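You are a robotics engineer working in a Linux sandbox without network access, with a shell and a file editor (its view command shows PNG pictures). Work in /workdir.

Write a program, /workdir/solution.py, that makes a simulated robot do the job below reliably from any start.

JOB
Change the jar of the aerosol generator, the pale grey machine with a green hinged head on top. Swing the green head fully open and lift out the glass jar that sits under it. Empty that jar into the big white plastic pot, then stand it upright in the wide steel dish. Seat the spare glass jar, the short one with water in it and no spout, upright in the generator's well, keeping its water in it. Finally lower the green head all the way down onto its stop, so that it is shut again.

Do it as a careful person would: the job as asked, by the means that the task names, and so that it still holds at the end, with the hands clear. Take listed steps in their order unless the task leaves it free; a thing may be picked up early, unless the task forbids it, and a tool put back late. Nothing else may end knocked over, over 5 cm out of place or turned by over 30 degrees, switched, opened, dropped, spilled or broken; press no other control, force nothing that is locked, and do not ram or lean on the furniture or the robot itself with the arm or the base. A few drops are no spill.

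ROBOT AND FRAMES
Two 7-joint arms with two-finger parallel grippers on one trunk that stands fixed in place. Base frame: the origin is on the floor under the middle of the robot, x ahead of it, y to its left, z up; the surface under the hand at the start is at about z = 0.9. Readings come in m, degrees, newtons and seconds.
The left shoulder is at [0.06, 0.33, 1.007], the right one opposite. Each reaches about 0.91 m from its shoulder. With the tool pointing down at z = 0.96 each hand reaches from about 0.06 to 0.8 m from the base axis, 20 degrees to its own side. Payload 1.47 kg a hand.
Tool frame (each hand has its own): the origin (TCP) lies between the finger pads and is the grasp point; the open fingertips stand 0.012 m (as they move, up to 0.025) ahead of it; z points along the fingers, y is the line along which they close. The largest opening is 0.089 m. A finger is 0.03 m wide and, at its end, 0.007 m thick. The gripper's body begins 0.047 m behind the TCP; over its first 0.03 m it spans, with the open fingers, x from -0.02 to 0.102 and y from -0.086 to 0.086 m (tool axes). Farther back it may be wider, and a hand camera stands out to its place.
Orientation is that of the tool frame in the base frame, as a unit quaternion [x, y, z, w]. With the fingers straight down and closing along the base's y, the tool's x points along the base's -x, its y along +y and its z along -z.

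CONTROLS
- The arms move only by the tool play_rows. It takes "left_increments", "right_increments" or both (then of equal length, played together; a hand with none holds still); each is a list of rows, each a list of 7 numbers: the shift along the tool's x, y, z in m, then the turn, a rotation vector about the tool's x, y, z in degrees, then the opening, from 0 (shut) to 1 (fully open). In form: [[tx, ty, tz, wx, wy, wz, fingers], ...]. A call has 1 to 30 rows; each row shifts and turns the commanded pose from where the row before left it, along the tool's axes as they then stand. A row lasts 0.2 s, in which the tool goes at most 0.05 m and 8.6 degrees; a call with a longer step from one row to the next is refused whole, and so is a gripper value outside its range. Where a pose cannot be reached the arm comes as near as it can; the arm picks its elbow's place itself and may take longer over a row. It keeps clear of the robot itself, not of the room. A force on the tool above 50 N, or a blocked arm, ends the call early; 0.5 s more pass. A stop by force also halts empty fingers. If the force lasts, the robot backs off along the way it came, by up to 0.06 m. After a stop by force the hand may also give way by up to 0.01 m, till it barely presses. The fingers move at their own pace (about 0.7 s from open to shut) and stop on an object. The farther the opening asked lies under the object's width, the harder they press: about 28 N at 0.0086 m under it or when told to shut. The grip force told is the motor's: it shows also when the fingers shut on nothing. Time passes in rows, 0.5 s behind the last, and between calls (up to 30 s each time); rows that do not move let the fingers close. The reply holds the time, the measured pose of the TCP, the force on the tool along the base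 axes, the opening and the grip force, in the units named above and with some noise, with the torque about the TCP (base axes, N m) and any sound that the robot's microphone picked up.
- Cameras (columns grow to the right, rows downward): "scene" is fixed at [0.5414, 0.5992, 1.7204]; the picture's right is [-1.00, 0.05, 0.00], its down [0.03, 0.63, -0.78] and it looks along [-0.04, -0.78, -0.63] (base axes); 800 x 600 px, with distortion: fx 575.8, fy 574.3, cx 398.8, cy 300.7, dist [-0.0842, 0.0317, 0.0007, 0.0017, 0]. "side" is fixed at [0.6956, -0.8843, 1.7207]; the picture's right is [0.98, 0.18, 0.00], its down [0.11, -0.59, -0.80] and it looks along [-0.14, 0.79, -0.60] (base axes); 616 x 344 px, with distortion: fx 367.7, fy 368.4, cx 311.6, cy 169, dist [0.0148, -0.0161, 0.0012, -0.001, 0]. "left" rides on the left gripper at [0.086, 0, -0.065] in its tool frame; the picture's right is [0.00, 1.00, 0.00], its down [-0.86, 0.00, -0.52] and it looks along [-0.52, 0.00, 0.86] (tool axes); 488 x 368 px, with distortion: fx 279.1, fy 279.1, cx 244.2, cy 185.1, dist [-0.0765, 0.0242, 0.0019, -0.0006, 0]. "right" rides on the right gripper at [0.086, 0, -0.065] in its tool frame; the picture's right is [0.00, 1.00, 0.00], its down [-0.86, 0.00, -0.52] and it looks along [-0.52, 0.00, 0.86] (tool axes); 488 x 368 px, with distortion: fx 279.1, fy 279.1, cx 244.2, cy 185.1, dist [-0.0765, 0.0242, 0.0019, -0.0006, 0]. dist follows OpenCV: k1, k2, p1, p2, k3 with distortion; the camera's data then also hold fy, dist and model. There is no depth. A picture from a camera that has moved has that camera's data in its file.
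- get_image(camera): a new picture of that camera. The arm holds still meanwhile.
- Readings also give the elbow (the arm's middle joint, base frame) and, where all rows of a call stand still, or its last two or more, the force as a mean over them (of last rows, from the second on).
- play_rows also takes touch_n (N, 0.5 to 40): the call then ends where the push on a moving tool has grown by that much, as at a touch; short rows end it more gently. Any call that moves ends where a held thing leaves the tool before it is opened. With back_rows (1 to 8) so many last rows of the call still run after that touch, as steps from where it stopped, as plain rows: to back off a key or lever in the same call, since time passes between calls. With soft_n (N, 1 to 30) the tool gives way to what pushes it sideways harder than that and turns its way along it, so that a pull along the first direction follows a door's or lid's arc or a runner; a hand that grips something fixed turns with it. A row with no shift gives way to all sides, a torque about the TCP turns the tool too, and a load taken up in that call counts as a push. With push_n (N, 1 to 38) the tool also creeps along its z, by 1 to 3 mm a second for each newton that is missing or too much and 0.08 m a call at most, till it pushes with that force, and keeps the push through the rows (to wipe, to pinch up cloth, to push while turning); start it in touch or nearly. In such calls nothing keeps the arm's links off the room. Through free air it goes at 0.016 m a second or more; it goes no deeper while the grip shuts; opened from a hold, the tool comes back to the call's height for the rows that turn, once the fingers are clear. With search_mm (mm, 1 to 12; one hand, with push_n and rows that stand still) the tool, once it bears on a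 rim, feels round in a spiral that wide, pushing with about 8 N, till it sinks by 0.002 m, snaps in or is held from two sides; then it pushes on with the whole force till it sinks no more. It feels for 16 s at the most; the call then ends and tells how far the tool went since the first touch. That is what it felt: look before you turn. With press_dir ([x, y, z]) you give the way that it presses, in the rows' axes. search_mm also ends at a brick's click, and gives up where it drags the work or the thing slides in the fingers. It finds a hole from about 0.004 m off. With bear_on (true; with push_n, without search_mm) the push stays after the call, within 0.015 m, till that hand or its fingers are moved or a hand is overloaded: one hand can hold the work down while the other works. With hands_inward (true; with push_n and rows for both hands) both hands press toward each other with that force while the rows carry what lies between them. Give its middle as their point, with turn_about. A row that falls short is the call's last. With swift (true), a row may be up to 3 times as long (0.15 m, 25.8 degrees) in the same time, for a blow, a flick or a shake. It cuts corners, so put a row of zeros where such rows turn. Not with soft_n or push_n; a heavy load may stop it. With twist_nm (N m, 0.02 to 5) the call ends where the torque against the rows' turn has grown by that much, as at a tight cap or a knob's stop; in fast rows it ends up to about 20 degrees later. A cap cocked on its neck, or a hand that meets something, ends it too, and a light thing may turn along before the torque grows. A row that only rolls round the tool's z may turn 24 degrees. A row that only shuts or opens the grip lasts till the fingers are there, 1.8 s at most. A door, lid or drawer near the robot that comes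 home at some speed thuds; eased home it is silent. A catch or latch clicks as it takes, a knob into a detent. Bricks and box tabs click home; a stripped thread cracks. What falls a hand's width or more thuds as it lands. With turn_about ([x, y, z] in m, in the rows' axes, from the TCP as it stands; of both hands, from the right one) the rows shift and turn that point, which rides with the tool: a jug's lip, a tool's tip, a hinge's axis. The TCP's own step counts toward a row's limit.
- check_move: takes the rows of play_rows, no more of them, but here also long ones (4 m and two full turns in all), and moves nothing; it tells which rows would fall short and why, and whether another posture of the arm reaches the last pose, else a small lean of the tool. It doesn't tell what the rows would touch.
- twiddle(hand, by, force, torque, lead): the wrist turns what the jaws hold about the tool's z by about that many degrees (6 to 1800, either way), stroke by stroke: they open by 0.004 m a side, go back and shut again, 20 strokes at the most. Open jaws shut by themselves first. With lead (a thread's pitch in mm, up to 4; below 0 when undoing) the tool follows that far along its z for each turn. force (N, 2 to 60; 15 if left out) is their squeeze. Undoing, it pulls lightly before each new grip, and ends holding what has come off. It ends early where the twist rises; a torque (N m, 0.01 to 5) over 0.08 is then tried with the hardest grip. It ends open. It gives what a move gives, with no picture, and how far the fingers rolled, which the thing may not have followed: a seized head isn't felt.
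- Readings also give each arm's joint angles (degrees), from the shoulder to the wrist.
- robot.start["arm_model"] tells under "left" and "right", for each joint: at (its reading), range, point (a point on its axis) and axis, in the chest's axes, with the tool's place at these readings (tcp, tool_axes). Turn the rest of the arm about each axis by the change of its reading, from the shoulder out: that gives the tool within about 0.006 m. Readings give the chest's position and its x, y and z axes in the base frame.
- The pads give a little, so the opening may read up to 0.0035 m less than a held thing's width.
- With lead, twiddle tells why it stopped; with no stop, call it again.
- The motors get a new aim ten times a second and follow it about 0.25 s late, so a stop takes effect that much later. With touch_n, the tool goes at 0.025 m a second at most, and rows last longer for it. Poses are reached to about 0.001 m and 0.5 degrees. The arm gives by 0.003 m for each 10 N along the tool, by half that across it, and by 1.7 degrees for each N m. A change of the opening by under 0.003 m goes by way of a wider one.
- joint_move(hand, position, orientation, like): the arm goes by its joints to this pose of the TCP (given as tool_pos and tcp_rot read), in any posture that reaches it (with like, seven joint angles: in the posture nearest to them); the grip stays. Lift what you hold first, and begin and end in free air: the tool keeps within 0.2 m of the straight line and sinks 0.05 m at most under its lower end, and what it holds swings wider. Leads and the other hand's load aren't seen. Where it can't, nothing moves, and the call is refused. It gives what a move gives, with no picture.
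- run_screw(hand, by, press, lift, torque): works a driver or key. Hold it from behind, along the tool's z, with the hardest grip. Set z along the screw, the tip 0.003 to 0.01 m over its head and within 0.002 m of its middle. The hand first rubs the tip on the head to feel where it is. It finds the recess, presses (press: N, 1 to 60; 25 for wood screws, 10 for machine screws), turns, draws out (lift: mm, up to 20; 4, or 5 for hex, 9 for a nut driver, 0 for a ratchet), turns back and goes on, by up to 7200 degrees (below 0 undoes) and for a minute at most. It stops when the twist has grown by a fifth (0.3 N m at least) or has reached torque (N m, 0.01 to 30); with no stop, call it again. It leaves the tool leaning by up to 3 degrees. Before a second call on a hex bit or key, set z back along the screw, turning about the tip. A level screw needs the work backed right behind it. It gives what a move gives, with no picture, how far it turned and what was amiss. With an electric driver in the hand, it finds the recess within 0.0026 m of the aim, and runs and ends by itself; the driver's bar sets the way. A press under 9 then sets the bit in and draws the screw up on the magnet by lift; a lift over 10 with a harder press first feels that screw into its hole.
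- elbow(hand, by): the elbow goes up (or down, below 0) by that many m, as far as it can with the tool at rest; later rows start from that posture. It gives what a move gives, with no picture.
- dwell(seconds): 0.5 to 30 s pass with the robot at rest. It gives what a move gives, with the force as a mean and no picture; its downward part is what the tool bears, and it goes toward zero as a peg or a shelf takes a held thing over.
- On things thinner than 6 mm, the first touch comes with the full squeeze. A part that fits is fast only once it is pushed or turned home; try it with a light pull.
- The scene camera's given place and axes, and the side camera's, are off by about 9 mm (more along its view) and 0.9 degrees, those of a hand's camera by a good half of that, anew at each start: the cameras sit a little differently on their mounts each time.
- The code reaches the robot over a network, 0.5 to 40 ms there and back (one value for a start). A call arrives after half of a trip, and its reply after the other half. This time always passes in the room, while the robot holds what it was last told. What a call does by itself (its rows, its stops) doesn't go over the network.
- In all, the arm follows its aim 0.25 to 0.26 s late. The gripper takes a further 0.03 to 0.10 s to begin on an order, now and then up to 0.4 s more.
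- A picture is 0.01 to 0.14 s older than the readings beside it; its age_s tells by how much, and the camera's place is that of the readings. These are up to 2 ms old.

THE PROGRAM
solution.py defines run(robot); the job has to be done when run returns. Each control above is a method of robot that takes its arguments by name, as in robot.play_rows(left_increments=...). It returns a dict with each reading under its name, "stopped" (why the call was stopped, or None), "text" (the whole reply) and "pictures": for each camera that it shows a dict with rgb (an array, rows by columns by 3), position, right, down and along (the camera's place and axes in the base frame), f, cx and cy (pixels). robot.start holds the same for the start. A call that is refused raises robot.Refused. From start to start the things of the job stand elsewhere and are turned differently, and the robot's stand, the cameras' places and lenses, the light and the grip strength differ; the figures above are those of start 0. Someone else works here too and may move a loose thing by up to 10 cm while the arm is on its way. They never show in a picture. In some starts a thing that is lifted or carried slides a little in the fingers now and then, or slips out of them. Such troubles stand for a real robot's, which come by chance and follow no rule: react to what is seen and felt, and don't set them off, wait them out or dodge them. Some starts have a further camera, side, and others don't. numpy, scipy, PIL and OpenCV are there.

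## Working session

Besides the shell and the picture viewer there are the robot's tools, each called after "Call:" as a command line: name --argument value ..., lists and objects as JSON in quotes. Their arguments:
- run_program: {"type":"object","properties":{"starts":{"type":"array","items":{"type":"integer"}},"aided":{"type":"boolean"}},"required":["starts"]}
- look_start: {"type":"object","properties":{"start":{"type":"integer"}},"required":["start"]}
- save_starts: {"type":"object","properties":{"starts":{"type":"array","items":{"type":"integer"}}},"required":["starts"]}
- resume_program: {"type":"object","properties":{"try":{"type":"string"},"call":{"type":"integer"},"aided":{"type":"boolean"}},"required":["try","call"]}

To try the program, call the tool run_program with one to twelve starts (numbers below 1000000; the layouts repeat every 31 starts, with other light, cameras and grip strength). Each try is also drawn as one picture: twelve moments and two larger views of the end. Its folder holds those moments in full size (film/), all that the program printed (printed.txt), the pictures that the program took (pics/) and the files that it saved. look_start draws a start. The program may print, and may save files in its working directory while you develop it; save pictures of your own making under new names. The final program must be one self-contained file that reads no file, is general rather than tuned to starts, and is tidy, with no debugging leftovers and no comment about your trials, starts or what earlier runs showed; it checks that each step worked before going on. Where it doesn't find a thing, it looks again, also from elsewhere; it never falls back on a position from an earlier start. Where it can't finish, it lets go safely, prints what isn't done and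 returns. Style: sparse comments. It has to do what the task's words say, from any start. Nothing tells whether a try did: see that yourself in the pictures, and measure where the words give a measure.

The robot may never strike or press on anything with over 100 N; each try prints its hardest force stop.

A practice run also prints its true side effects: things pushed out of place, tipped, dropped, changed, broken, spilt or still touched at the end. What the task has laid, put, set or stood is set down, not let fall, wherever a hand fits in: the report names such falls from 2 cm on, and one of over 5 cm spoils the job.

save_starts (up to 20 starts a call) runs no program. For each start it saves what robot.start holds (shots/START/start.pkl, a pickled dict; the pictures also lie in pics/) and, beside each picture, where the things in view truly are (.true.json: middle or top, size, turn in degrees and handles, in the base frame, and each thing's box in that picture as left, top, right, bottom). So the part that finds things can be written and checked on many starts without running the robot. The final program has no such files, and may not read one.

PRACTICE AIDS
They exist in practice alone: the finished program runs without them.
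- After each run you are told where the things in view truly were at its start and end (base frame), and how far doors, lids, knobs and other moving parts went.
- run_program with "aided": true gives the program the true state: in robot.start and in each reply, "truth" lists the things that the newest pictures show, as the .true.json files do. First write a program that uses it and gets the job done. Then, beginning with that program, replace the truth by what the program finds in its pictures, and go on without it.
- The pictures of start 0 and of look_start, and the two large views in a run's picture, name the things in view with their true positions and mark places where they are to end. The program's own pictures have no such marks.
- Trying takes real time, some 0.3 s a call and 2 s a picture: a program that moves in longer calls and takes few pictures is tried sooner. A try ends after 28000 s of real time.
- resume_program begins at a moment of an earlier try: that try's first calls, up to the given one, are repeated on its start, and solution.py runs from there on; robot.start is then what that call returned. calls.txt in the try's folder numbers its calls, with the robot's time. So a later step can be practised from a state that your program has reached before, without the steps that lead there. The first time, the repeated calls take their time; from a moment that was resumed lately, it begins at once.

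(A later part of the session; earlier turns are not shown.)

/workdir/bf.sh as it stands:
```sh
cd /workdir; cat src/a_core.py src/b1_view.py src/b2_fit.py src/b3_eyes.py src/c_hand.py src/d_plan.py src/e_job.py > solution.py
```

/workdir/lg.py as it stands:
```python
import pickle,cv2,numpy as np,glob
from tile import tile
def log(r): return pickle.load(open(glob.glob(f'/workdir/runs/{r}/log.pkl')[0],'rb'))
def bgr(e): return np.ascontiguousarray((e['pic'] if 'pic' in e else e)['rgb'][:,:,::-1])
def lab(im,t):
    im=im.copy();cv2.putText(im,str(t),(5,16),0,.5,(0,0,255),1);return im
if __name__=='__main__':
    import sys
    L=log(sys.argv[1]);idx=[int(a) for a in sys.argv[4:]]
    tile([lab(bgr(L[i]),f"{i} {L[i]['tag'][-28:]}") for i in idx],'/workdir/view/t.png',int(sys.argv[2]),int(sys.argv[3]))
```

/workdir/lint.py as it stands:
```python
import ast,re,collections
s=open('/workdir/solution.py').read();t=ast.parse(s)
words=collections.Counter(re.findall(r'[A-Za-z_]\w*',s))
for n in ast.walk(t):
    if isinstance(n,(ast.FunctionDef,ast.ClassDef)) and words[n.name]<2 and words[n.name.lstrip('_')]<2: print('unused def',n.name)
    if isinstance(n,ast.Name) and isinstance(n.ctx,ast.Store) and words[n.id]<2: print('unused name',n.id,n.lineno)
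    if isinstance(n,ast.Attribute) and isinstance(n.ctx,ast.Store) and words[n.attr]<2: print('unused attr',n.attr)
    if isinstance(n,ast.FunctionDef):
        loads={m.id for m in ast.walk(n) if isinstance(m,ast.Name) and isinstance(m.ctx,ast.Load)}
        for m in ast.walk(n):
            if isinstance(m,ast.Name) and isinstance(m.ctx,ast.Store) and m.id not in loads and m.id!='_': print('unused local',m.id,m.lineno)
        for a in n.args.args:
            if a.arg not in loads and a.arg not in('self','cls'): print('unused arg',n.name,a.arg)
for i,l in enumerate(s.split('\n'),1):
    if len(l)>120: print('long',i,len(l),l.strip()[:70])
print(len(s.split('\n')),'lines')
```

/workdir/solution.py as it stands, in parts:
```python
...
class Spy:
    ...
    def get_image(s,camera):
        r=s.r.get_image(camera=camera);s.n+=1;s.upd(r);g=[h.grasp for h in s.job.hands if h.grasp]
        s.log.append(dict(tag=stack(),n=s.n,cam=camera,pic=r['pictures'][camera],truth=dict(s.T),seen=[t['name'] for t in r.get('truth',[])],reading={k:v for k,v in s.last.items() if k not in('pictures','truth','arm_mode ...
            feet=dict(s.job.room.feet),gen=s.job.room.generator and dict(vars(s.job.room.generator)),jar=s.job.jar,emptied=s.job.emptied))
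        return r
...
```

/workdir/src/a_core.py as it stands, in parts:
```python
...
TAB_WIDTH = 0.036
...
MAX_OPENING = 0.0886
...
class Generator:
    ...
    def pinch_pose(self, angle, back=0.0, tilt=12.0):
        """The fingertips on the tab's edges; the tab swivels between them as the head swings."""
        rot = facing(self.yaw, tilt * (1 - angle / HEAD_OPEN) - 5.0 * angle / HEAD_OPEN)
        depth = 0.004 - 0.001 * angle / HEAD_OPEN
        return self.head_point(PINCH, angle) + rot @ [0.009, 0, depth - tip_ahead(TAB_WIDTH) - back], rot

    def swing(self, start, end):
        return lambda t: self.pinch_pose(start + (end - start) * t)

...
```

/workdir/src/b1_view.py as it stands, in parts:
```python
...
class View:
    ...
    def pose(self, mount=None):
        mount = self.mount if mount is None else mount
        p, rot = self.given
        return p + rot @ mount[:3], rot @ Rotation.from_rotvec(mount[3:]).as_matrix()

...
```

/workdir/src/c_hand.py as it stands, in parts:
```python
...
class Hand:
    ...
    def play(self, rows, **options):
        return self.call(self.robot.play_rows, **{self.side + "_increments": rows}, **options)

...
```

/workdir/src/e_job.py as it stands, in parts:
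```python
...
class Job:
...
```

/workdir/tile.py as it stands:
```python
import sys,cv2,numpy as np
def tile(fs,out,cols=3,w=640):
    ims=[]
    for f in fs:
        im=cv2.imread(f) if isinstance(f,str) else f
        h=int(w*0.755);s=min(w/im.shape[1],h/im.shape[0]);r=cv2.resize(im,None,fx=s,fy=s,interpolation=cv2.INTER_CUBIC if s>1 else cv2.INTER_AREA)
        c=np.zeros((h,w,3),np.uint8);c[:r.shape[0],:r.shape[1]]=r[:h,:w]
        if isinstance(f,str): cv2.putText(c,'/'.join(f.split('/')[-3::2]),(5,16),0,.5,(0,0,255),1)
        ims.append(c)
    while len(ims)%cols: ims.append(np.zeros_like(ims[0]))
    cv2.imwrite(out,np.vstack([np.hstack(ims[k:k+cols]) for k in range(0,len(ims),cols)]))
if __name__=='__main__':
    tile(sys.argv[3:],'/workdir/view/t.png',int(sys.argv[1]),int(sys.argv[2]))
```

Call:
run_program --starts '[1014,237,1005,246,247,248]' --aided true

```text
start 1014: the program ran to its end; ended at 344 s after 189 calls; force stops 0; side effects: none; picture: runs/039_start1014/film.png
truly, at the start (base frame, m): generator head middle [0.724, -0.34, 1.091], turned to -0.0 degrees (shut 0.0, open 100.0); generator jar middle [0.705, -0.34, 1.039], turned -90.0 degrees; waste water pot middle [0.329, -0.556, 0.965], turned -162.0 degrees; steel parts dish middle [0.323, -0.278, 0.921], turned 117.0 degrees; spare jar middle [0.254, -0.056, 0.939], turned 53.0 degrees; well of the generator top [0.705, -0.34, 1.0], turned -90.0 degrees; lab oven heat dial middle [0.509, 0.475, 0.972], turned to 0.0 degrees (shut 0.0, open 270.0); lab oven door middle [0.527, 0.631, 1.255], turned to 0.0 degrees (shut 0.0, open 110.0); stirring spoon middle [0.54, 0.31, 0.907], turned -83.0 degrees; weighing dish middle [0.48, 0.165, 0.912], turned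 -90.0 degrees
truly, at the end (base frame, m): generator head middle [0.724, -0.34, 1.091], turned to -0.0 degrees (shut 0.0, open 100.0); generator jar middle [0.326, -0.279, 0.953], turned -153.0 degrees; waste water pot middle [0.329, -0.556, 0.965], turned -162.0 degrees; steel parts dish middle [0.323, -0.278, 0.921], turned 117.0 degrees; spare jar middle [0.705, -0.34, 1.039], turned -54.0 degrees; well of the generator top [0.705, -0.34, 1.0], turned -90.0 degrees; lab oven door middle [0.527, 0.631, 1.255], turned to 0.0 degrees (shut 0.0, open 110.0)
truly, parts that move: generator head turns from 0 (shut) to 100 (open) degrees: -0 at the start, -0 to 100 on the way, -0 at the end; lab oven heat dial turns from 0 (shut) to 270 (open) degrees: 0 at the start, 0 to 0 on the way, 0 at the end; lab oven door turns from 0 (shut) to 110 (open) degrees: 0 at the start, 0 to 0 on the way, 0 at the end; cleaner spray trigger turns from 0 (shut) to 20 (open) degrees: -0 at the start, -0 to -0 on the way, -0 at the end; lab balance side door slides from 0 (shut) to 108 (open) mm: 0 at the start, 0 to 0 on the way, 0 at the end; lab balance tare button slides from 0 (shut) to 2 (open) mm: -0 at the start, -0 to -0 on the way, -0 at the end; fan speed dial turns from -120 (shut) to 120 (open) degrees: -120 at the start, -120 to -120 on the way, -120 at the end; fan switch turns from -12 (shut) to 12 (open) degrees: -12 at the start, -12 to -12 on the way, -12 at the end
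cpu 61 pics 46

start 237: the program ran to its end; ended at 369 s after 193 calls; force stops 0; side effects: none; picture: runs/039_start237/film.png
truly, at the start (base frame, m): generator head middle [0.724, -0.14, 1.091], turned to -0.0 degrees (shut 0.0, open 100.0); generator jar middle [0.705, -0.14, 1.039], turned -90.0 degrees; waste water pot middle [0.237, -0.58, 0.965], turned 21.0 degrees; steel parts dish middle [0.271, -0.153, 0.921], turned -109.0 degrees; spare jar middle [0.265, 0.168, 0.939], turned -61.0 degrees; well of the generator top [0.705, -0.14, 1.0], turned -90.0 degrees; cleaner spray trigger middle [0.713, 0.23, 1.125], turned to -0.0 degrees (shut 0.0, open 20.0); salt pot middle [0.52, 0.26, 0.93], turned -90.0 degrees; weighing dish middle [0.48, 0.365, 0.912], turned -90.0 degrees; beaker middle [0.5, 0.15, 0.947], turned -90.0 degrees; lab balance tare button middle [0.662, 0.38, 0.961], slid to -0.0 (shut 0.0, open 0.002); lab balance side door middle [0.78, 0.338, 1.092], slid to 0.0 (shut 0.0, open 0.108); stirring spoon middle [0.54, 0.51, 0.907], turned -83.0 degrees; flask of salt water middle [0.64, 0.14, 0.972], turned -90.0 degrees; cleaner spray middle [0.75, 0.23, 1.035], turned 0.0 degrees; balance pan middle [0.782, 0.44, 0.993], turned -90.0 degrees
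truly, at the end (base frame, m): generator head middle [0.724, -0.14, 1.091], turned to -0.0 degrees (shut 0.0, open 100.0); generator jar middle [0.271, -0.152, 0.953], turned -136.0 degrees; waste water pot middle [0.237, -0.58, 0.965], turned 21.0 degrees; steel parts dish middle [0.271, -0.153, 0.921], turned -109.0 degrees; spare jar middle [0.706, -0.139, 1.039], turned -147.0 degrees; well of the generator top [0.705, -0.14, 1.0], turned -90.0 degrees; lab oven door middle [0.527, 0.831, 1.255], turned to 0.0 degrees (shut 0.0, open 110.0)
truly, parts that move: generator head turns from 0 (shut) to 100 (open) degrees: -0 at the start, -0 to 100 on the way, -0 at the end; cleaner spray trigger turns from 0 (shut) to 20 (open) degrees: -0 at the start, -0 to -0 on the way, -0 at the end; lab balance tare button slides from 0 (shut) to 2 (open) mm: -0 at the start, -0 to -0 on the way, -0 at the end; lab balance side door slides from 0 (shut) to 108 (open) mm: 0 at the start, 0 to 0 on the way, 0 at the end; lab oven heat dial turns from 0 (shut) to 270 (open) degrees: 0 at the start, 0 to 0 on the way, 0 at the end; lab oven door turns from 0 (shut) to 110 (open) degrees: 0 at the start, 0 to 0 on the way, 0 at the end; generator switch turns from -12 (shut) to 12 (open) degrees: -12 at the start, -12 to -12 on the way, -12 at the end; fan speed dial turns from -120 (shut) to 120 (open) degrees: -120 at the start, -120 to -120 on the way, -120 at the end
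  head 185 True [0.8, 0.3, -2.7] -0.3 -0.0
  UNWIND 185 1.3 [0.0, 0.3, 0.5, 0.0] 
cpu 74 pics 46

start 1005: the program ran to its end; ended at 374 s after 193 calls; force stops 0; side effects: none; picture: runs/039_start1005/film.png
truly, at the start (base frame, m): generator head middle [0.724, 0.11, 1.091], turned to -0.0 degrees (shut 0.0, open 100.0); generator jar middle [0.705, 0.11, 1.039], turned -90.0 degrees; waste water pot middle [0.23, -0.03, 0.965], turned 102.0 degrees; steel parts dish middle [0.225, 0.299, 0.921], turned -90.0 degrees; spare jar middle [0.318, 0.125, 0.939], turned -122.0 degrees; well of the generator top [0.705, 0.11, 1.0], turned -90.0 degrees; absolute filter middle [0.495, -0.36, 0.95], turned -86.0 degrees; clogged filter middle [0.52, -0.27, 0.95], turned -77.0 degrees; coarse filter middle [0.515, -0.455, 0.95], turned -99.0 degrees; memory card middle [0.48, -0.18, 0.902], turned -78.0 degrees; fan speed dial middle [0.648, -0.262, 0.962], turned to -120.0 degrees (shut -120.0, open 120.0); memory card middle [0.57, -0.165, 0.902], turned -107.0 degrees
truly, at the end (base frame, m): generator head middle [0.724, 0.11, 1.091], turned to -0.0 degrees (shut 0.0, open 100.0); generator jar middle [0.223, 0.299, 0.953], turned 141.0 degrees; waste water pot middle [0.23, -0.03, 0.965], turned 102.0 degrees; steel parts dish middle [0.225, 0.299, 0.921], turned -90.0 degrees; spare jar middle [0.707, 0.108, 1.039], turned -51.0 degrees; well of the generator top [0.705, 0.11, 1.0], turned -90.0 degrees
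truly, parts that move: generator head turns from 0 (shut) to 100 (open) degrees: -0 at the start, -0 to 100 on the way, -0 at the end; fan speed dial turns from -120 (shut) to 120 (open) degrees: -120 at the start, -120 to -120 on the way, -120 at the end; cleaner spray trigger turns from 0 (shut) to 20 (open) degrees: -0 at the start, -0 to -0 on the way, -0 at the end; lab balance side door slides from 0 (shut) to 108 (open) mm: 0 at the start, 0 to 0 on the way, 0 at the end; generator switch turns from -12 (shut) to 12 (open) degrees: -12 at the start, -12 to -12 on the way, -12 at the end; fan switch turns from -12 (shut) to 12 (open) degrees: -12 at the start, -12 to -12 on the way, -12 at the end; top drawer slides from 0 (shut) to 475 (open) mm: 0 at the start, 0 to 0 on the way, 0 at the end
 * 173 swing_head.move t 338.8 l [0.6192, 0.11, 1.1027] op 0.036  ['heard: thud']
  UNWIND 185 1.8 [0.0, 0.0, 0.0, 0.0] 
cpu 74 pics 46

start 246: the program ran to its end; ended at 342 s after 190 calls; force stops 0; side effects: none; picture: runs/039_start246/film.png
truly, at the start (base frame, m): generator head middle [0.824, 0.11, 1.091], turned to -0.0 degrees (shut 0.0, open 100.0); generator jar middle [0.805, 0.11, 1.039], turned -90.0 degrees; waste water pot middle [0.414, -0.163, 0.965], turned -14.0 degrees; steel parts dish middle [0.343, 0.236, 0.921], turned -101.0 degrees; spare jar middle [0.678, 0.295, 0.939], turned 13.0 degrees; well of the generator top [0.805, 0.11, 1.0], turned -90.0 degrees; absolute filter middle [0.595, -0.36, 0.95], turned -86.0 degrees; clogged filter middle [0.62, -0.27, 0.95], turned -77.0 degrees; coarse filter middle [0.615, -0.455, 0.95], turned -99.0 degrees; memory card middle [0.58, -0.18, 0.902], turned -78.0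 degrees
truly, at the end (base frame, m): generator head middle [0.824, 0.11, 1.091], turned to -0.0 degrees (shut 0.0, open 100.0); generator jar middle [0.343, 0.237, 0.953], turned -41.0 degrees; waste water pot middle [0.414, -0.163, 0.965], turned -14.0 degrees; steel parts dish middle [0.343, 0.236, 0.921], turned -101.0 degrees; spare jar middle [0.806, 0.11, 1.039], turned -8.0 degrees; well of the generator top [0.805, 0.11, 1.0], turned -90.0 degrees
truly, parts that move: generator head turns from 0 (shut) to 100 (open) degrees: -0 at the start, -0 to 100 on the way, -0 at the end; cleaner spray trigger turns from 0 (shut) to 20 (open) degrees: -0 at the start, -0 to -0 on the way, -0 at the end; generator switch turns from -12 (shut) to 12 (open) degrees: -12 at the start, -12 to -12 on the way, -12 at the end; fan speed dial turns from -120 (shut) to 120 (open) degrees: -120 at the start, -120 to -120 on the way, -120 at the end; fan switch turns from -12 (shut) to 12 (open) degrees: -12 at the start, -12 to -12 on the way, -12 at the end
cpu 61 pics 46

start 247: the program ran to its end; ended at 357 s after 193 calls; force stops 0; side effects: none; picture: runs/039_start247/film.png
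truly, at the start (base frame, m): generator head middle [0.774, 0.21, 1.091], turned to -0.0 degrees (shut 0.0, open 100.0); generator jar middle [0.755, 0.21, 1.039], turned -90.0 degrees; waste water pot middle [0.278, -0.082, 0.965], turned 97.0 degrees; steel parts dish middle [0.297, 0.162, 0.921], turned 117.0 degrees; spare jar middle [0.39, 0.369, 0.939], turned -93.0 degrees; well of the generator top [0.755, 0.21, 1.0], turned -90.0 degrees; absolute filter middle [0.545, -0.26, 0.95], turned -86.0 degrees; coarse filter middle [0.565, -0.355, 0.95], turned -99.0 degrees; clogged filter middle [0.57, -0.17, 0.95], turned -77.0 degrees
truly, at the end (base frame, m): generator head middle [0.774, 0.21, 1.091], turned to -0.0 degrees (shut 0.0, open 100.0); generator jar middle [0.297, 0.161, 0.953], turned 130.0 degrees; waste water pot middle [0.278, -0.082, 0.965], turned 97.0 degrees; steel parts dish middle [0.297, 0.162, 0.921], turned 117.0 degrees; spare jar middle [0.753, 0.21, 1.039], turned -52.0 degrees; well of the generator top [0.755, 0.21, 1.0], turned -90.0 degrees
truly, parts that move: generator head turns from 0 (shut) to 100 (open) degrees: -0 at the start, -0 to 100 on the way, -0 at the end; cleaner spray trigger turns from 0 (shut) to 20 (open) degrees: -0 at the start, -0 to -0 on the way, -0 at the end; generator switch turns from -12 (shut) to 12 (open) degrees: -12 at the start, -12 to -12 on the way, -12 at the end; fan speed dial turns from -120 (shut) to 120 (open) degrees: -120 at the start, -120 to -120 on the way, -120 at the end; fan switch turns from -12 (shut) to 12 (open) degrees: -12 at the start, -12 to -12 on the way, -12 at the end; lab balance side door slides from 0 (shut) to 108 (open) mm: 0 at the start, 0 to 0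 on the way, 0 at the end
  UNWIND 185 1.5 [0.0, 0.0, 0.0, 0.0] 
cpu 63 pics 46

start 248: the program ran to its end; ended at 398 s after 213 calls; force stops 0; side effects: none; picture: runs/039_start248/film.png
truly, at the start (base frame, m): generator head middle [0.774, -0.09, 1.091], turned to -0.0 degrees (shut 0.0, open 100.0); generator jar middle [0.755, -0.09, 1.039], turned -90.0 degrees; waste water pot middle [0.399, -0.399, 0.965], turned -18.0 degrees; steel parts dish middle [0.34, -0.035, 0.921], turned 130.0 degrees; spare jar middle [0.45, 0.122, 0.939], turned -6.0 degrees; well of the generator top [0.755, -0.09, 1.0], turned -90.0 degrees; salt pot middle [0.57, 0.31, 0.93], turned -90.0 degrees; beaker middle [0.55, 0.2, 0.947], turned -90.0 degrees; weighing dish middle [0.53, 0.415, 0.912], turned -90.0 degrees; cleaner spray trigger middle [0.763, 0.28, 1.125], turned to -0.0 degrees (shut 0.0, open 20.0); lab balance tare button middle [0.712, 0.43, 0.961], slid to -0.0 (shut 0.0, open 0.002); flask of salt water middle [0.69, 0.19, 0.972], turned -90.0 degrees; stirring spoon middle [0.59, 0.56, 0.907], turned -83.0 degrees; lab balance side door middle [0.83, 0.388, 1.092], slid to 0.0 (shut 0.0, open 0.108); cleaner spray middle [0.8, 0.28, 1.035], turned 0.0 degrees
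truly, at the end (base frame, m): generator head middle [0.774, -0.09, 1.091], turned to -0.0 degrees (shut 0.0, open 100.0); generator jar middle [0.337, -0.032, 0.953], turned -66.0 degrees; waste water pot middle [0.399, -0.399, 0.965], turned -18.0 degrees; steel parts dish middle [0.34, -0.035, 0.921], turned 130.0 degrees; spare jar middle [0.756, -0.09, 1.039], turned -36.0 degrees; well of the generator top [0.755, -0.09, 1.0], turned -90.0 degrees
truly, parts that move: generator head turns from 0 (shut) to 100 (open) degrees: -0 at the start, -0 to 100 on the way, -0 at the end; cleaner spray trigger turns from 0 (shut) to 20 (open) degrees: -0 at the start, -0 to -0 on the way, -0 at the end; lab balance tare button slides from 0 (shut) to 2 (open) mm: -0 at the start, -0 to -0 on the way, -0 at the end; lab balance side door slides from 0 (shut) to 108 (open) mm: 0 at the start, 0 to 0 on the way, 0 at the end; generator switch turns from -12 (shut) to 12 (open) degrees: -12 at the start, -12 to -12 on the way, -12 at the end; fan speed dial turns from -120 (shut) to 120 (open) degrees: -120 at the start, -120 to -120 on the way, -120 at the end; fan switch turns from -12 (shut) to 12 (open) degrees: -12 at the start, -12 to -12 on the way, -12 at the end
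  UNWIND 0 1.7 [0.0, 0.0, 0.0, 0.0] 
  held 126 [-0.4, 0.0, -2.3] h 55 tilt -0/0
  head 209 True [1.3, -0.1, -2.8] -0.5 -0.0
cpu 82 pics 51
```

```bash
cd /workdir; sed -n '166,178p' runs/039_start1005/calls.txt; cat dev_head.py | head -40; python - <<'E'
from lg import log
L=log('039_start1005')
for e in L[-3:]:
    print(e['tag'],e['n'],e['gen'],e['truth']['generator head'].get('now'),e['reading']['left_tool_pos'])
print(L[-1]['truth']['generator head'])
E
```

```text
166 317.8 s get_image
167 319.4 s play_rows
168 320.2 s play_rows
169 322.8 s play_rows
170 324.6 s play_rows
171 329.1 s play_rows
172 335.7 s play_rows
173 338.8 s play_rows
174 341.0 s play_rows
175 342.1 s play_rows
176 343.6 s play_rows
177 344.5 s play_rows
178 346.2 s play_rows

_pl=Hand.play
def pl_(h,rows,**k):
    r=_pl(h,rows,**k);s=h.job.robot
    if 'swing_head' in stack() and h.job.jar==SPARE and s.T['generator head']['now']<12: print('   head',s.n,stack()[11:],s.T['generator head']['now'],h.pose[0].round(4),h.read('ft_force'),'thud' in h.job.reading['text'],bool(r))
    return r
Hand.play=pl_
swing_head.see_head.head.take 164 {'well': array([0.70381054, 0.1106902 , 1.00015862]), 'yaw': 0.14076064314995085, 'angle': 100.00280501046669, 'axes': array([[ 0.99999698, -0.00245673,  0.        ],
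       [ 0.00245673,  0.99999698,  0.        ],
       [ 0.        ,  0.        ,  1.        ]])} 100.0 [0.6735, 0.1116, 1.2353]
swing_head.pinch.see_head.head.take 166 {'well': array([0.70506598, 0.11039949, 0.99926364]), 'yaw': 0.12886281050312284, 'angle': 99.78163346000092, 'axes': array([[ 0.99999747, -0.00224908,  0.        ],
       [ 0.00224908,  0.99999747,  0.        ],
       [ 0.        ,  0.        ,  1.        ]])} 100.0 [0.7523, 0.109, 1.241]
swing_head.see_head.head.take 185 {'well': array([0.70514046, 0.11052323, 0.99964397]), 'yaw': 0.03148310351148738, 'angle': 0.0, 'axes': array([[ 9.99999849e-01, -5.49483787e-04,  0.00000000e+00],
       [ 5.49483787e-04,  9.99999849e-01,  0.00000000e+00],
       [ 0.00000000e+00,  0.00000000e+00,  1.00000000e+00]])} -0.0 [0.5641, 0.1095, 1.1724]
{'name': 'generator head', 'centre': [0.724, 0.11, 1.091], 'handles': [[0.638, 0.11, 1.094]], 'moves': 'turns', 'axis': [0.0, 1.0, 0.0], 'pivot': [0.794, 0.11, 1.09], 'now': -0.0, 'shut_open': [0.0, 100.0], 'held': False}
```

```bash
cd /workdir && cat src/a_core.py src/b1_view.py src/b2_fit.py src/b3_eyes.py src/c_hand.py src/d_plan.py src/e_job.py > solution.py && cat >> solution.py <<'E'

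def run(robot):
    job=Job(robot);h=job.hands[0]
    gen=Generator([0.70506598, 0.11039949, 0.99926364],0.1289,8.0)
    h.fingers=(TAB_WIDTH-.005)/MAX_OPENING;h.aim=h.pose[0],gen.pinch_pose(8.0)[1]
    def show(tag):
        r=job.reading;t=[t for t in r.get('truth',[]) if t['name']=='generator head']
        print(tag,r['time_s'],t and t[0]['now'],r['left_tool_pos'],r['left_ft_force'],r['left_opening'],'THUD' if 'thud' in r['text'] else '')
    show('start');print(gen.pinch_pose(8.0)[0].round(4))
    rows=h.rows(gen.swing(8.0,-1.0),0.0006,6.0)
    for k in range(0,len(rows),3):
        h.play([r for r,_ in rows[k:k+3]]);show('%.1f'%(8-9*min(k+3,len(rows))/len(rows)))
    robot.get_image(camera='left')
E
```

```text
(no output)
```

Call:
resume_program --try "039_start1005" --call 171 --aided true

```text
start 1005: the program ran to its end; ended at 346 s after 16 calls; force stops 0; side effects: gen head is still touched; picture: runs/040_start1005/film.png
truly, at the start (base frame, m): generator head middle [0.724, 0.11, 1.091], turned to -0.0 degrees (shut 0.0, open 100.0); generator jar middle [0.705, 0.11, 1.039], turned -90.0 degrees; waste water pot middle [0.23, -0.03, 0.965], turned 102.0 degrees; steel parts dish middle [0.225, 0.299, 0.921], turned -90.0 degrees; spare jar middle [0.318, 0.125, 0.939], turned -122.0 degrees; well of the generator top [0.705, 0.11, 1.0], turned -90.0 degrees; absolute filter middle [0.495, -0.36, 0.95], turned -86.0 degrees; clogged filter middle [0.52, -0.27, 0.95], turned -77.0 degrees; coarse filter middle [0.515, -0.455, 0.95], turned -99.0 degrees; memory card middle [0.48, -0.18, 0.902], turned -78.0 degrees; fan speed dial middle [0.648, -0.262, 0.962], turned to -120.0 degrees (shut -120.0, open 120.0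); memory card middle [0.57, -0.165, 0.902], turned -107.0 degrees
truly, at the end (base frame, m): generator head middle [0.724, 0.11, 1.091], turned to 0.1 degrees (shut 0.0, open 100.0); generator jar middle [0.223, 0.299, 0.953], turned 141.0 degrees; waste water pot middle [0.23, -0.03, 0.965], turned 102.0 degrees; steel parts dish middle [0.225, 0.299, 0.921], turned -90.0 degrees; spare jar middle [0.707, 0.108, 1.039], turned -51.0 degrees; well of the generator top [0.705, 0.11, 1.0], turned -90.0 degrees; generator switch middle [0.614, 0.046, 0.951], turned to -12.0 degrees (shut -12.0, open 12.0); aerosol generator middle [0.725, 0.11, 0.988], turned -90.0 degrees; ink pad middle [0.515, 0.14, 0.908], turned -90.0 degrees; rubber stamp middle [0.58, -0.04, 0.939], turned -90.0 degrees; test record card middle [0.48, -0.03, 0.901], turned -90.0 degrees; fan switch middle [0.654, -0.128, 0.936], turned to -12.0 degrees (shut -12.0, open 12.0); sponge middle [0.76, 0.31, 0.916]; flask of salt water middle [0.64, 0.39, 0.972], turned -90.0 degrees; memory card middle [0.57, -0.165, 0.902], turned -107.0 degrees; wash bottle middle [0.9, 0.279, 1.005], turned -90.0 degrees
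truly, parts that move: generator head turns from 0 (shut) to 100 (open) degrees: -0 at the start, -0 to 100 on the way, 0.1 at the end; fan speed dial turns from -120 (shut) to 120 (open) degrees: -120 at the start, -120 to -120 on the way, -120 at the end; cleaner spray trigger turns from 0 (shut) to 20 (open) degrees: -0 at the start, -0 to -0 on the way, -0 at the end; lab balance side door slides from 0 (shut) to 108 (open) mm: 0 at the start, 0 to 0 on the way, 0 at the end; generator switch turns from -12 (shut) to 12 (open) degrees: -12 at the start, -12 to -12 on the way, -12 at the end; fan switch turns from -12 (shut) to 12 (open) degrees: -12 at the start, -12 to -12 on the way, -12 at the end
start 329.1 9.2 [0.621, 0.1101, 1.1267] [-6.2, 0.1, 1.7] 0.036 
[0.6248 0.1102 1.1271]
7.4 330.3 9.1 [0.6213, 0.1101, 1.1266] [-14.7, 2.2, 1.9] 0.036 
6.7 331.4 9.0 [0.6214, 0.11, 1.1263] [-16.1, 3.1, 3.1] 0.036 
6.1 332.5 8.4 [0.6214, 0.11, 1.1247] [-12.5, 0.2, 1.7] 0.036 
5.5 333.7 7.4 [0.6211, 0.1098, 1.1222] [-12.5, 2.0, 3.3] 0.036 
4.9 334.8 6.7 [0.621, 0.11, 1.12] [-13.4, 2.3, 1.4] 0.036 
4.2 335.9 6.2 [0.6209, 0.1102, 1.1186] [-14.0, 3.1, 2.8] 0.036 
3.6 337.1 5.4 [0.6209, 0.11, 1.1164] [-12.4, -0.1, 2.1] 0.036 
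3.0 338.2 4.5 [0.6207, 0.1099, 1.1137] [-12.6, 0.8, 1.6] 0.036 
2.3 339.3 3.6 [0.6208, 0.11, 1.1115] [-12.2, 1.5, 1.6] 0.036 
1.7 340.4 2.8 [0.6207, 0.1099, 1.1095] [-14.6, 1.4, 1.8] 0.036 
1.1 341.6 2.0 [0.6206, 0.11, 1.107] [-14.5, 0.8, 1.3] 0.036 
0.5 342.7 1.5 [0.6208, 0.11, 1.1053] [-11.5, 0.9, 1.3] 0.036 
-0.2 343.8 0.8 [0.6209, 0.11, 1.1035] [-12.1, 1.6, 0.9] 0.036 
-0.8 344.9 0.3 [0.621, 0.1098, 1.1024] [-12.8, 2.0, 0.9] 0.036 
-1.0 345.7 0.1 [0.621, 0.1099, 1.1019] [-11.8, 1.0, 1.5] 0.036
```

```bash
cd /workdir; sh bf.sh && python lint.py && tail -5 solution.py && awk 'length>120' solution.py | wc -l && md5sum solution.py
```

```text
unused def __getitem__
unused def _glare
1748 lines
            print(f"Held up: {reason}.")
        job.stand_down()
        if not steps:
            return
    print(f"Not done: {'; '.join(name for name, _ in steps)}.")
0
193c10b53f150683671cd5b84bfe3544  solution.py
```

Call:
run_program --starts '[1016,1017,1018,1019,1020,1021,1022,1023]'

```text
start 1016: the program ran to its end; ended at 377 s after 193 calls; force stops 0; side effects: none; picture: runs/041_start1016/film.png
truly, at the start (base frame, m): generator head middle [0.724, 0.16, 1.091], turned to -0.0 degrees (shut 0.0, open 100.0); generator jar middle [0.705, 0.16, 1.039], turned -90.0 degrees; waste water pot middle [0.321, -0.145, 0.965], turned -5.0 degrees; steel parts dish middle [0.253, 0.121, 0.921], turned -164.0 degrees; spare jar middle [0.277, 0.443, 0.939], turned -29.0 degrees; well of the generator top [0.705, 0.16, 1.0], turned -90.0 degrees; absolute filter middle [0.495, -0.31, 0.95], turned -86.0 degrees; coarse filter middle [0.515, -0.405, 0.95], turned -99.0 degrees; clogged filter middle [0.52, -0.22, 0.95], turned -77.0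 degrees; memory card middle [0.48, -0.13, 0.902], turned -78.0 degrees; fan speed dial middle [0.648, -0.212, 0.962], turned to -120.0 degrees (shut -120.0, open 120.0)
truly, at the end (base frame, m): generator head middle [0.724, 0.16, 1.091], turned to -0.0 degrees (shut 0.0, open 100.0); generator jar middle [0.251, 0.119, 0.953], turned 87.0 degrees; waste water pot middle [0.321, -0.145, 0.965], turned -5.0 degrees; steel parts dish middle [0.253, 0.121, 0.921], turned -164.0 degrees; spare jar middle [0.706, 0.16, 1.039], turned -7.0 degrees; well of the generator top [0.705, 0.16, 1.0], turned -90.0 degrees
truly, parts that move: generator head turns from 0 (shut) to 100 (open) degrees: -0 at the start, -0 to 100 on the way, -0 at the end; fan speed dial turns from -120 (shut) to 120 (open) degrees: -120 at the start, -120 to -120 on the way, -120 at the end; cleaner spray trigger turns from 0 (shut) to 20 (open) degrees: -0 at the start, -0 to -0 on the way, -0 at the end; lab balance tare button slides from 0 (shut) to 2 (open) mm: -0 at the start, -0 to -0 on the way, -0 at the end; lab balance side door slides from 0 (shut) to 108 (open) mm: 0 at the start, 0 to 0 on the way, 0 at the end; generator switch turns from -12 (shut) to 12 (open) degrees: -12 at the start, -12 to -12 on the way, -12 at the end; fan switch turns from -12 (shut) to 12 (open) degrees: -12 at the start, -12 to -12 on the way, -12 at the end; lab oven heat dial turns from 0 (shut) to 270 (open) degrees: 0 at the start, 0 to 0 on the way, 0 at the end

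start 1017: the program ran to its end; ended at 394 s after 197 calls; force stops 0; side effects: none; picture: runs/041_start1017/film.png
truly, at the start (base frame, m): generator head middle [0.774, 0.16, 1.091], turned to -0.0 degrees (shut 0.0, open 100.0); generator jar middle [0.755, 0.16, 1.039], turned -90.0 degrees; waste water pot middle [0.353, -0.121, 0.965], turned 66.0 degrees; steel parts dish middle [0.3, 0.178, 0.921], turned -78.0 degrees; spare jar middle [0.542, 0.295, 0.939], turned -2.0 degrees; well of the generator top [0.755, 0.16, 1.0], turned -90.0 degrees; absolute filter middle [0.545, -0.31, 0.95], turned -86.0 degrees; coarse filter middle [0.565, -0.405, 0.95], turned -99.0 degrees; clogged filter middle [0.57, -0.22, 0.95], turned -77.0 degrees; memory card middle [0.53, -0.13, 0.902], turned -78.0 degrees
truly, at the end (base frame, m): generator head middle [0.774, 0.16, 1.091], turned to -0.0 degrees (shut 0.0, open 100.0); generator jar middle [0.299, 0.18, 0.953], turned 120.0 degrees; waste water pot middle [0.353, -0.121, 0.965], turned 66.0 degrees; steel parts dish middle [0.3, 0.178, 0.921], turned -78.0 degrees; spare jar middle [0.753, 0.161, 1.039], turned -22.0 degrees; well of the generator top [0.755, 0.16, 1.0], turned -90.0 degrees
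truly, parts that move: generator head turns from 0 (shut) to 100 (open) degrees: -0 at the start, -0 to 100 on the way, -0 at the end; cleaner spray trigger turns from 0 (shut) to 20 (open) degrees: -0 at the start, -0 to -0 on the way, -0 at the end; generator switch turns from -12 (shut) to 12 (open) degrees: -12 at the start, -12 to -12 on the way, -12 at the end; fan speed dial turns from -120 (shut) to 120 (open) degrees: -120 at the start, -120 to -120 on the way, -120 at the end; fan switch turns from -12 (shut) to 12 (open) degrees: -12 at the start, -12 to -12 on the way, -12 at the end

start 1018: the program ran to its end; ended at 476 s after 243 calls; force stops 0; side effects: none; picture: runs/041_start1018/film.png
truly, at the start (base frame, m): generator head middle [0.774, 0.01, 1.091], turned to -0.0 degrees (shut 0.0, open 100.0); generator jar middle [0.755, 0.01, 1.039], turned -90.0 degrees; waste water pot middle [0.354, -0.469, 0.965], turned -67.0 degrees; steel parts dish middle [0.379, -0.125, 0.921], turned 162.0 degrees; spare jar middle [0.258, 0.168, 0.939], turned -38.0 degrees; well of the generator top [0.755, 0.01, 1.0], turned -90.0 degrees
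truly, at the end (base frame, m): generator head middle [0.774, 0.01, 1.091], turned to -0.0 degrees (shut 0.0, open 100.0); generator jar middle [0.378, -0.125, 0.953], turned -115.0 degrees; waste water pot middle [0.354, -0.469, 0.965], turned -67.0 degrees; steel parts dish middle [0.379, -0.125, 0.921], turned 162.0 degrees; spare jar middle [0.755, 0.01, 1.039], turned -156.0 degrees; well of the generator top [0.755, 0.01, 1.0], turned -90.0 degrees
truly, parts that move: generator head turns from 0 (shut) to 100 (open) degrees: -0 at the start, -0 to 100 on the way, -0 at the end; cleaner spray trigger turns from 0 (shut) to 20 (open) degrees: -0 at the start, -0 to -0 on the way, -0 at the end; lab balance side door slides from 0 (shut) to 108 (open) mm: 0 at the start, 0 to 0 on the way, 0 at the end; generator switch turns from -12 (shut) to 12 (open) degrees: -12 at the start, -12 to -12 on the way, -12 at the end; fan speed dial turns from -120 (shut) to 120 (open) degrees: -120 at the start, -120 to -120 on the way, -120 at the end; fan switch turns from -12 (shut) to 12 (open) degrees: -12 at the start, -12 to -12 on the way, -12 at the end

start 1019: the program ran to its end; ended at 377 s after 201 calls; force stops 0; side effects: none; picture: runs/041_start1019/film.png
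truly, at the start (base frame, m): generator head middle [0.824, 0.11, 1.091], turned to -0.0 degrees (shut 0.0, open 100.0); generator jar middle [0.805, 0.11, 1.039], turned -90.0 degrees; waste water pot middle [0.454, -0.123, 0.965], turned 97.0 degrees; steel parts dish middle [0.359, 0.063, 0.921], turned 164.0 degrees; spare jar middle [0.465, 0.301, 0.939], turned -19.0 degrees; well of the generator top [0.805, 0.11, 1.0], turned -90.0 degrees; absolute filter middle [0.595, -0.36, 0.95], turned -86.0 degrees; clogged filter middle [0.62, -0.27, 0.95], turned -77.0 degrees; coarse filter middle [0.615, -0.455, 0.95], turned -99.0 degrees; memory card middle [0.58, -0.18, 0.902], turned -78.0 degrees
truly, at the end (base frame, m): generator head middle [0.824, 0.11, 1.091], turned to -0.0 degrees (shut 0.0, open 100.0); generator jar middle [0.357, 0.067, 0.953], turned 158.0 degrees; waste water pot middle [0.454, -0.123, 0.965], turned 97.0 degrees; steel parts dish middle [0.359, 0.063, 0.921], turned 164.0 degrees; spare jar middle [0.805, 0.111, 1.039], turned 26.0 degrees; well of the generator top [0.805, 0.11, 1.0], turned -90.0 degrees
truly, parts that move: generator head turns from 0 (shut) to 100 (open) degrees: -0 at the start, -0 to 100 on the way, -0 at the end; cleaner spray trigger turns from 0 (shut) to 20 (open) degrees: -0 at the start, -0 to -0 on the way, -0 at the end; generator switch turns from -12 (shut) to 12 (open) degrees: -12 at the start, -12 to -12 on the way, -12 at the end; fan speed dial turns from -120 (shut) to 120 (open) degrees: -120 at the start, -120 to -120 on the way, -120 at the end; fan switch turns from -12 (shut) to 12 (open) degrees: -12 at the start, -12 to -12 on the way, -12 at the end; lab balance tare button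 slides from 0 (shut) to 2 (open) mm: -0 at the start, -0 to -0 on the way, -0 at the end; top drawer slides from 0 (shut) to 475 (open) mm: 0 at the start, 0 to 0 on the way, 0 at the end; lab balance side door slides from 0 (shut) to 108 (open) mm: 0 at the start, 0 to 0 on the way, 0 at the end

start 1020: the program ran to its end; ended at 363 s after 189 calls; force stops 0; side effects: none; picture: runs/041_start1020/film.png
truly, at the start (base frame, m): generator head middle [0.774, 0.11, 1.091], turned to -0.0 degrees (shut 0.0, open 100.0); generator jar middle [0.755, 0.11, 1.039], turned -90.0 degrees; waste water pot middle [0.334, -0.128, 0.965], turned -136.0 degrees; steel parts dish middle [0.345, 0.079, 0.921], turned -3.0 degrees; spare jar middle [0.419, 0.49, 0.939], turned -79.0 degrees; well of the generator top [0.755, 0.11, 1.0], turned -90.0 degrees; absolute filter middle [0.545, -0.36, 0.95], turned -86.0 degrees; clogged filter middle [0.57, -0.27, 0.95], turned -77.0 degrees; coarse filter middle [0.565, -0.455, 0.95], turned -99.0 degrees; memory card middle [0.53, -0.18, 0.902], turned -78.0 degrees
truly, at the end (base frame, m): generator head middle [0.774, 0.11, 1.091], turned to -0.0 degrees (shut 0.0, open 100.0); generator jar middle [0.345, 0.08, 0.953], turned 135.0 degrees; waste water pot middle [0.334, -0.128, 0.965], turned -135.0 degrees; steel parts dish middle [0.345, 0.079, 0.921], turned -3.0 degrees; spare jar middle [0.756, 0.108, 1.039], turned -51.0 degrees; well of the generator top [0.755, 0.11, 1.0], turned -90.0 degrees
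truly, parts that move: generator head turns from 0 (shut) to 100 (open) degrees: -0 at the start, -0 to 100 on the way, -0 at the end; cleaner spray trigger turns from 0 (shut) to 20 (open) degrees: -0 at the start, -0 to -0 on the way, -0 at the end; lab balance side door slides from 0 (shut) to 108 (open) mm: 0 at the start, 0 to 0 on the way, 0 at the end; generator switch turns from -12 (shut) to 12 (open) degrees: -12 at the start, -12 to -12 on the way, -12 at the end; fan speed dial turns from -120 (shut) to 120 (open) degrees: -120 at the start, -120 to -120 on the way, -120 at the end; fan switch turns from -12 (shut) to 12 (open) degrees: -12 at the start, -12 to -12 on the way, -12 at the end; lab balance tare button slides from 0 (shut) to 2 (open) mm: -0 at the start, -0 to -0 on the way, -0 at the end; lab oven heat dial turns from 0 (shut) to 270 (open) degrees: 0 at the start, 0 to 0 on the way, 0 at the end

start 1021: the program ran to its end; ended at 443 s after 235 calls; force stops 0; side effects: none; picture: runs/041_start1021/film.png
truly, at the start (base frame, m): generator head middle [0.824, 0.11, 1.091], turned to -0.0 degrees (shut 0.0, open 100.0); generator jar middle [0.805, 0.11, 1.039], turned -90.0 degrees; waste water pot middle [0.414, -0.163, 0.965], turned -14.0 degrees; steel parts dish middle [0.343, 0.236, 0.921], turned -100.0 degrees; spare jar middle [0.678, 0.295, 0.939], turned 13.0 degrees; well of the generator top [0.805, 0.11, 1.0], turned -90.0 degrees; absolute filter middle [0.595, -0.36, 0.95], turned -86.0 degrees; clogged filter middle [0.62, -0.27, 0.95], turned -77.0 degrees; coarse filter middle [0.615, -0.455, 0.95], turned -99.0 degrees; memory card middle [0.58, -0.18, 0.902], turned -78.0 degrees
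truly, at the end (base frame, m): generator head middle [0.907, 0.11, 1.159], turned to 100.0 degrees (shut 0.0, open 100.0); generator jar middle [0.341, 0.239, 0.953], turned -37.0 degrees; waste water pot middle [0.414, -0.163, 0.965], turned -14.0 degrees; steel parts dish middle [0.343, 0.236, 0.921], turned -100.0 degrees; spare jar middle [0.678, 0.295, 0.939], turned 13.0 degrees; well of the generator top [0.805, 0.11, 1.0], turned -90.0 degrees
truly, parts that move: generator head turns from 0 (shut) to 100 (open) degrees: -0 at the start, -0 to 100 on the way, 100 at the end; cleaner spray trigger turns from 0 (shut) to 20 (open) degrees: -0 at the start, -0 to -0 on the way, -0 at the end; generator switch turns from -12 (shut) to 12 (open) degrees: -12 at the start, -12 to -12 on the way, -12 at the end; fan speed dial turns from -120 (shut) to 120 (open) degrees: -120 at the start, -120 to -120 on the way, -120 at the end; fan switch turns from -12 (shut) to 12 (open) degrees: -12 at the start, -12 to -12 on the way, -12 at the end
Held up: no free way for either arm.
Held up: no free way for either arm.
Held up: no free way for either arm.
Not done: seat the spare jar; shut the head.

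start 1022: the program ran to its end; ended at 342 s after 189 calls; force stops 0; side effects: none; picture: runs/041_start1022/film.png
truly, at the start (base frame, m): generator head middle [0.774, 0.21, 1.091], turned to -0.0 degrees (shut 0.0, open 100.0); generator jar middle [0.755, 0.21, 1.039], turned -90.0 degrees; waste water pot middle [0.278, -0.082, 0.965], turned 97.0 degrees; steel parts dish middle [0.297, 0.162, 0.921], turned 117.0 degrees; spare jar middle [0.39, 0.369, 0.939], turned -93.0 degrees; well of the generator top [0.755, 0.21, 1.0], turned -90.0 degrees; absolute filter middle [0.545, -0.26, 0.95], turned -86.0 degrees; coarse filter middle [0.565, -0.355, 0.95], turned -99.0 degrees; clogged filter middle [0.57, -0.17, 0.95], turned -77.0 degrees
truly, at the end (base frame, m): generator head middle [0.774, 0.21, 1.091], turned to -0.0 degrees (shut 0.0, open 100.0); generator jar middle [0.296, 0.165, 0.953], turned 137.0 degrees; waste water pot middle [0.278, -0.082, 0.965], turned 97.0 degrees; steel parts dish middle [0.297, 0.162, 0.921], turned 117.0 degrees; spare jar middle [0.757, 0.209, 1.039], turned -47.0 degrees; well of the generator top [0.755, 0.21, 1.0], turned -90.0 degrees
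truly, parts that move: generator head turns from 0 (shut) to 100 (open) degrees: -0 at the start, -0 to 100 on the way, -0 at the end; cleaner spray trigger turns from 0 (shut) to 20 (open) degrees: -0 at the start, -0 to -0 on the way, -0 at the end; lab balance side door slides from 0 (shut) to 108 (open) mm: 0 at the start, 0 to 0 on the way, 0 at the end; generator switch turns from -12 (shut) to 12 (open) degrees: -12 at the start, -12 to -12 on the way, -12 at the end; fan speed dial turns from -120 (shut) to 120 (open) degrees: -120 at the start, -120 to -120 on the way, -120 at the end; fan switch turns from -12 (shut) to 12 (open) degrees: -12 at the start, -12 to -12 on the way, -12 at the end; lab balance tare button slides from 0 (shut) to 2 (open) mm: -0 at the start, -0 to -0 on the way, -0 at the end

start 1023: the program ran to its end; ended at 354 s after 189 calls; force stops 0; side effects: none; picture: runs/041_start1023/film.png
truly, at the start (base frame, m): generator head middle [0.774, -0.09, 1.091], turned to -0.0 degrees (shut 0.0, open 100.0); generator jar middle [0.755, -0.09, 1.039], turned -90.0 degrees; waste water pot middle [0.399, -0.399, 0.965], turned -18.0 degrees; steel parts dish middle [0.34, -0.035, 0.921], turned 130.0 degrees; spare jar middle [0.45, 0.122, 0.939], turned -6.0 degrees; well of the generator top [0.755, -0.09, 1.0], turned -90.0 degrees; beaker middle [0.55, 0.2, 0.947], turned -90.0 degrees; weighing dish middle [0.53, 0.415, 0.912], turned -90.0 degrees; salt pot middle [0.57, 0.31, 0.93], turned -90.0 degrees
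truly, at the end (base frame, m): generator head middle [0.774, -0.09, 1.091], turned to -0.0 degrees (shut 0.0, open 100.0); generator jar middle [0.34, -0.036, 0.953], turned -137.0 degrees; waste water pot middle [0.399, -0.399, 0.965], turned -18.0 degrees; steel parts dish middle [0.34, -0.035, 0.921], turned 130.0 degrees; spare jar middle [0.756, -0.09, 1.039], turned -35.0 degrees; well of the generator top [0.755, -0.09, 1.0], turned -90.0 degrees
truly, parts that move: generator head turns from 0 (shut) to 100 (open) degrees: -0 at the start, -0 to 100 on the way, -0 at the end; lab oven door turns from 0 (shut) to 110 (open) degrees: 0 at the start, 0 to 0 on the way, 0 at the end; lab oven heat dial turns from 0 (shut) to 270 (open) degrees: 0 at the start, 0 to 0 on the way, 0 at the end; cleaner spray trigger turns from 0 (shut) to 20 (open) degrees: -0 at the start, -0 to -0 on the way, -0 at the end; lab balance side door slides from 0 (shut) to 108 (open) mm: 0 at the start, 0 to 0 on the way, 0 at the end; generator switch turns from -12 (shut) to 12 (open) degrees: -12 at the start, -12 to -12 on the way, -12 at the end; fan speed dial turns from -120 (shut) to 120 (open) degrees: -120 at the start, -120 to -120 on the way, -120 at the end; fan switch turns from -12 (shut) to 12 (open) degrees: -12 at the start, -12 to -12 on the way, -12 at the end
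```

```bash
cd /workdir; ls runs/041_start1021/pics/*.png | xargs -n1 basename | sed 's/.png//' | tr '\n' ' '; cat t_pl2.py | head -50; cat t_c2.py | head -40; cat t_mv.py
```

```text
000_left 000_right 000_scene 000_side 012_scene 013_side 019_left 025_left 031_left 037_left 049_right 055_right 061_right 067_right 079_left 081_left 102_left 109_left 112_left 115_left 117_left 120_left 123_left 124_scene 125_side 127_left 128_scene 129_side 137_left 138_left 142_left 143_scene 144_side 147_left 148_scene 149_side 155_left 162_scene 163_side 168_left 174_left 179_left 185_left 195_right 200_right 205_right 211_right 216_scene 217_side 222_left 227_left 233_left 238_left 248_right 253_right 258_right 264_right import hz
from hz import *
exec(open('src/c_hand.py').read()+open('src/d_plan.py').read()+open('src/e_job.py').read())
src=open('dev_truth.py').read();exec(src[src.index('def true_clutter'):src.index('class Eyes')])
class Eyes:
    def __init__(s,j): pass
class Rb: pass
for r in sys.argv[1:] or RUNS:
    R=Run(r);rb=Rb();rb.start=R.L[0]['start'];j=Job(rb);j.reading=dict(rb.start);room=j.room;room.generator=g=Generator(R.W,0);o=[]
    for h in j.hands:
        j.reading[h.side+'_joint angles']=np.degrees(h.PARKED);p,rot=h.arm.pose(h.PARKED[None]);h.aim=p[0],rot[0];h.parked=True
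    hands=[h for h in j.hands if np.linalg.norm((R.W-h.arm.shoulder)[:2])<.86]
    room.clutter=true_clutter(R.W)
    for CLEAR in(.03,.055):
        room.feet={n:R.foot(R.ns-1,n) for n in NAMES};g.angle=100;j.emptied=False;j.planner.rng=np.random.default_rng(0)
        c=[min(j.planner.errand(OLD,h)['cost'] for h in hands)];room.feet[OLD]=room.feet[DISH]+UP*.014
        c.append(min(j.planner.errand(SPARE,h)['cost'] for h in hands));o.append(np.round(c,1))
    print(r[4:],*o,flush=True)
from hz import *
OBJ=dict(beaker=(-.205,.29,.0375,.095),salt=(-.185,.4,.028,.06),flask=(-.065,.28,.014,.145),stamp=(-.125,-.15,.012,.078),f1=(-.185,-.38,.01,.1),f2=(-.21,-.47,.01,.1),f3=(-.19,-.565,.01,.1),spray=(.045,.37,.03,.27),fan=(-.03,-.3,.02,.13))
ims=[]
for r in sys.argv[1:] or RUNS:
    R=Run(r);V=R.survey()+[v for v in R.start() if v.camera!='scene'];t=time.time()
    room=Room();room.generator=g=Generator(R.W,0);room.feet={n:R.foot(R.ns-1,n) for n in NAMES}
    h=clutter_heights(V,g,room.feet);np.save(f'runs/{r}/heights.npy',h);room.set_clutter(h);o=[]
    for n,(x,y,rad,z) in OBJ.items():
        p=np.r_[R.W[:2]+[x,y],TABLE+z]+heading(np.arange(0,360,20))*rad
        f=ndimage.map_coordinates(room.clutter,((p-Room.CORNER)/Room.CELL-.5).T,order=1,mode='nearest');o.append('%s %d'%(n[:3],f.max()*1e3))
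    print(r[4:],*o,'t %.1f'%(time.time()-t))
    col=cv2.applyColorMap((h/.3*255).clip(0,255).astype(np.uint8),cv2.COLORMAP_TURBO);col[h==0]=0;col=cv2.resize(col,None,fx=2.6,fy=2.6,interpolation=0)
    for n,f in room.feet.items(): cv2.circle(col,(int((f[1]+.9)*260),int((f[0]-.1)*260)),int(SIZES[n][0]*260),(255,255,255),1)
    ims.append(lab(col[::-1,::-1].copy(),r))
tile(ims,'view/t.png',4,468)
"""planner cost with one thing moved by 5..10 cm, on the real clutter map"""
import hz
from hz import *
exec(open('src/c_hand.py').read()+open('src/d_plan.py').read()+open('src/e_job.py').read())
class Eyes:
    def __init__(s,j): pass
class Rb: pass
rng=np.random.default_rng(int(sys.argv[1]))
for r in sys.argv[2:]:
    R=Run(r);rb=Rb();rb.start=R.L[0]['start'];j=Job(rb);j.reading=dict(rb.start);room=j.room;room.generator=g=Generator(R.W,0);o=[]
    for h in j.hands:
        j.reading[h.side+'_joint angles']=np.degrees(h.PARKED);p,rot=h.arm.pose(h.PARKED[None]);h.aim=p[0],rot[0];h.parked=True
    hands=[h for h in j.hands if np.linalg.norm((R.W-h.arm.shoulder)[:2])<.86]
    F={n:R.foot(1,n) for n in NAMES};room.set_clutter(clutter_heights(R.survey(),g,F));g.angle=100
    for n in (POT,DISH,SPARE)*2:
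        room.feet=dict(F)
        for _ in range(200):
            f=F[n]+heading(rng.uniform(0,360))*rng.uniform(.05,.1)
            if room.distance((f+UP*.075)[None],(n,))[0]>min(SIZES[n][0]+.01,.074) and f[0]>R.W[0]-.535+SIZES[n][0]*.8 and all(np.linalg.norm((f-F[m])[:2])>SIZES[n][0]+SIZES[m][0]+.02 for m in F if m!=n): break
        else: continue
        room.feet[n]=f;j.emptied=False
        if n==SPARE: room.feet[OLD]=room.feet[DISH]+UP*.014
        b=min((j.planner.errand(SPARE if n==SPARE else OLD,h) for h in hands),key=lambda b:b['cost'])
        o.append('%s %.1f'%(n[:3],b['cost'])+(' %s %s'%(f[:2].round(2).tolist(),b['worst'].round(1).tolist()) if b['cost']>=8 else ''))
    print(r[4:],int(r.split('start')[1])%31,' | '.join(o),flush=True)
```

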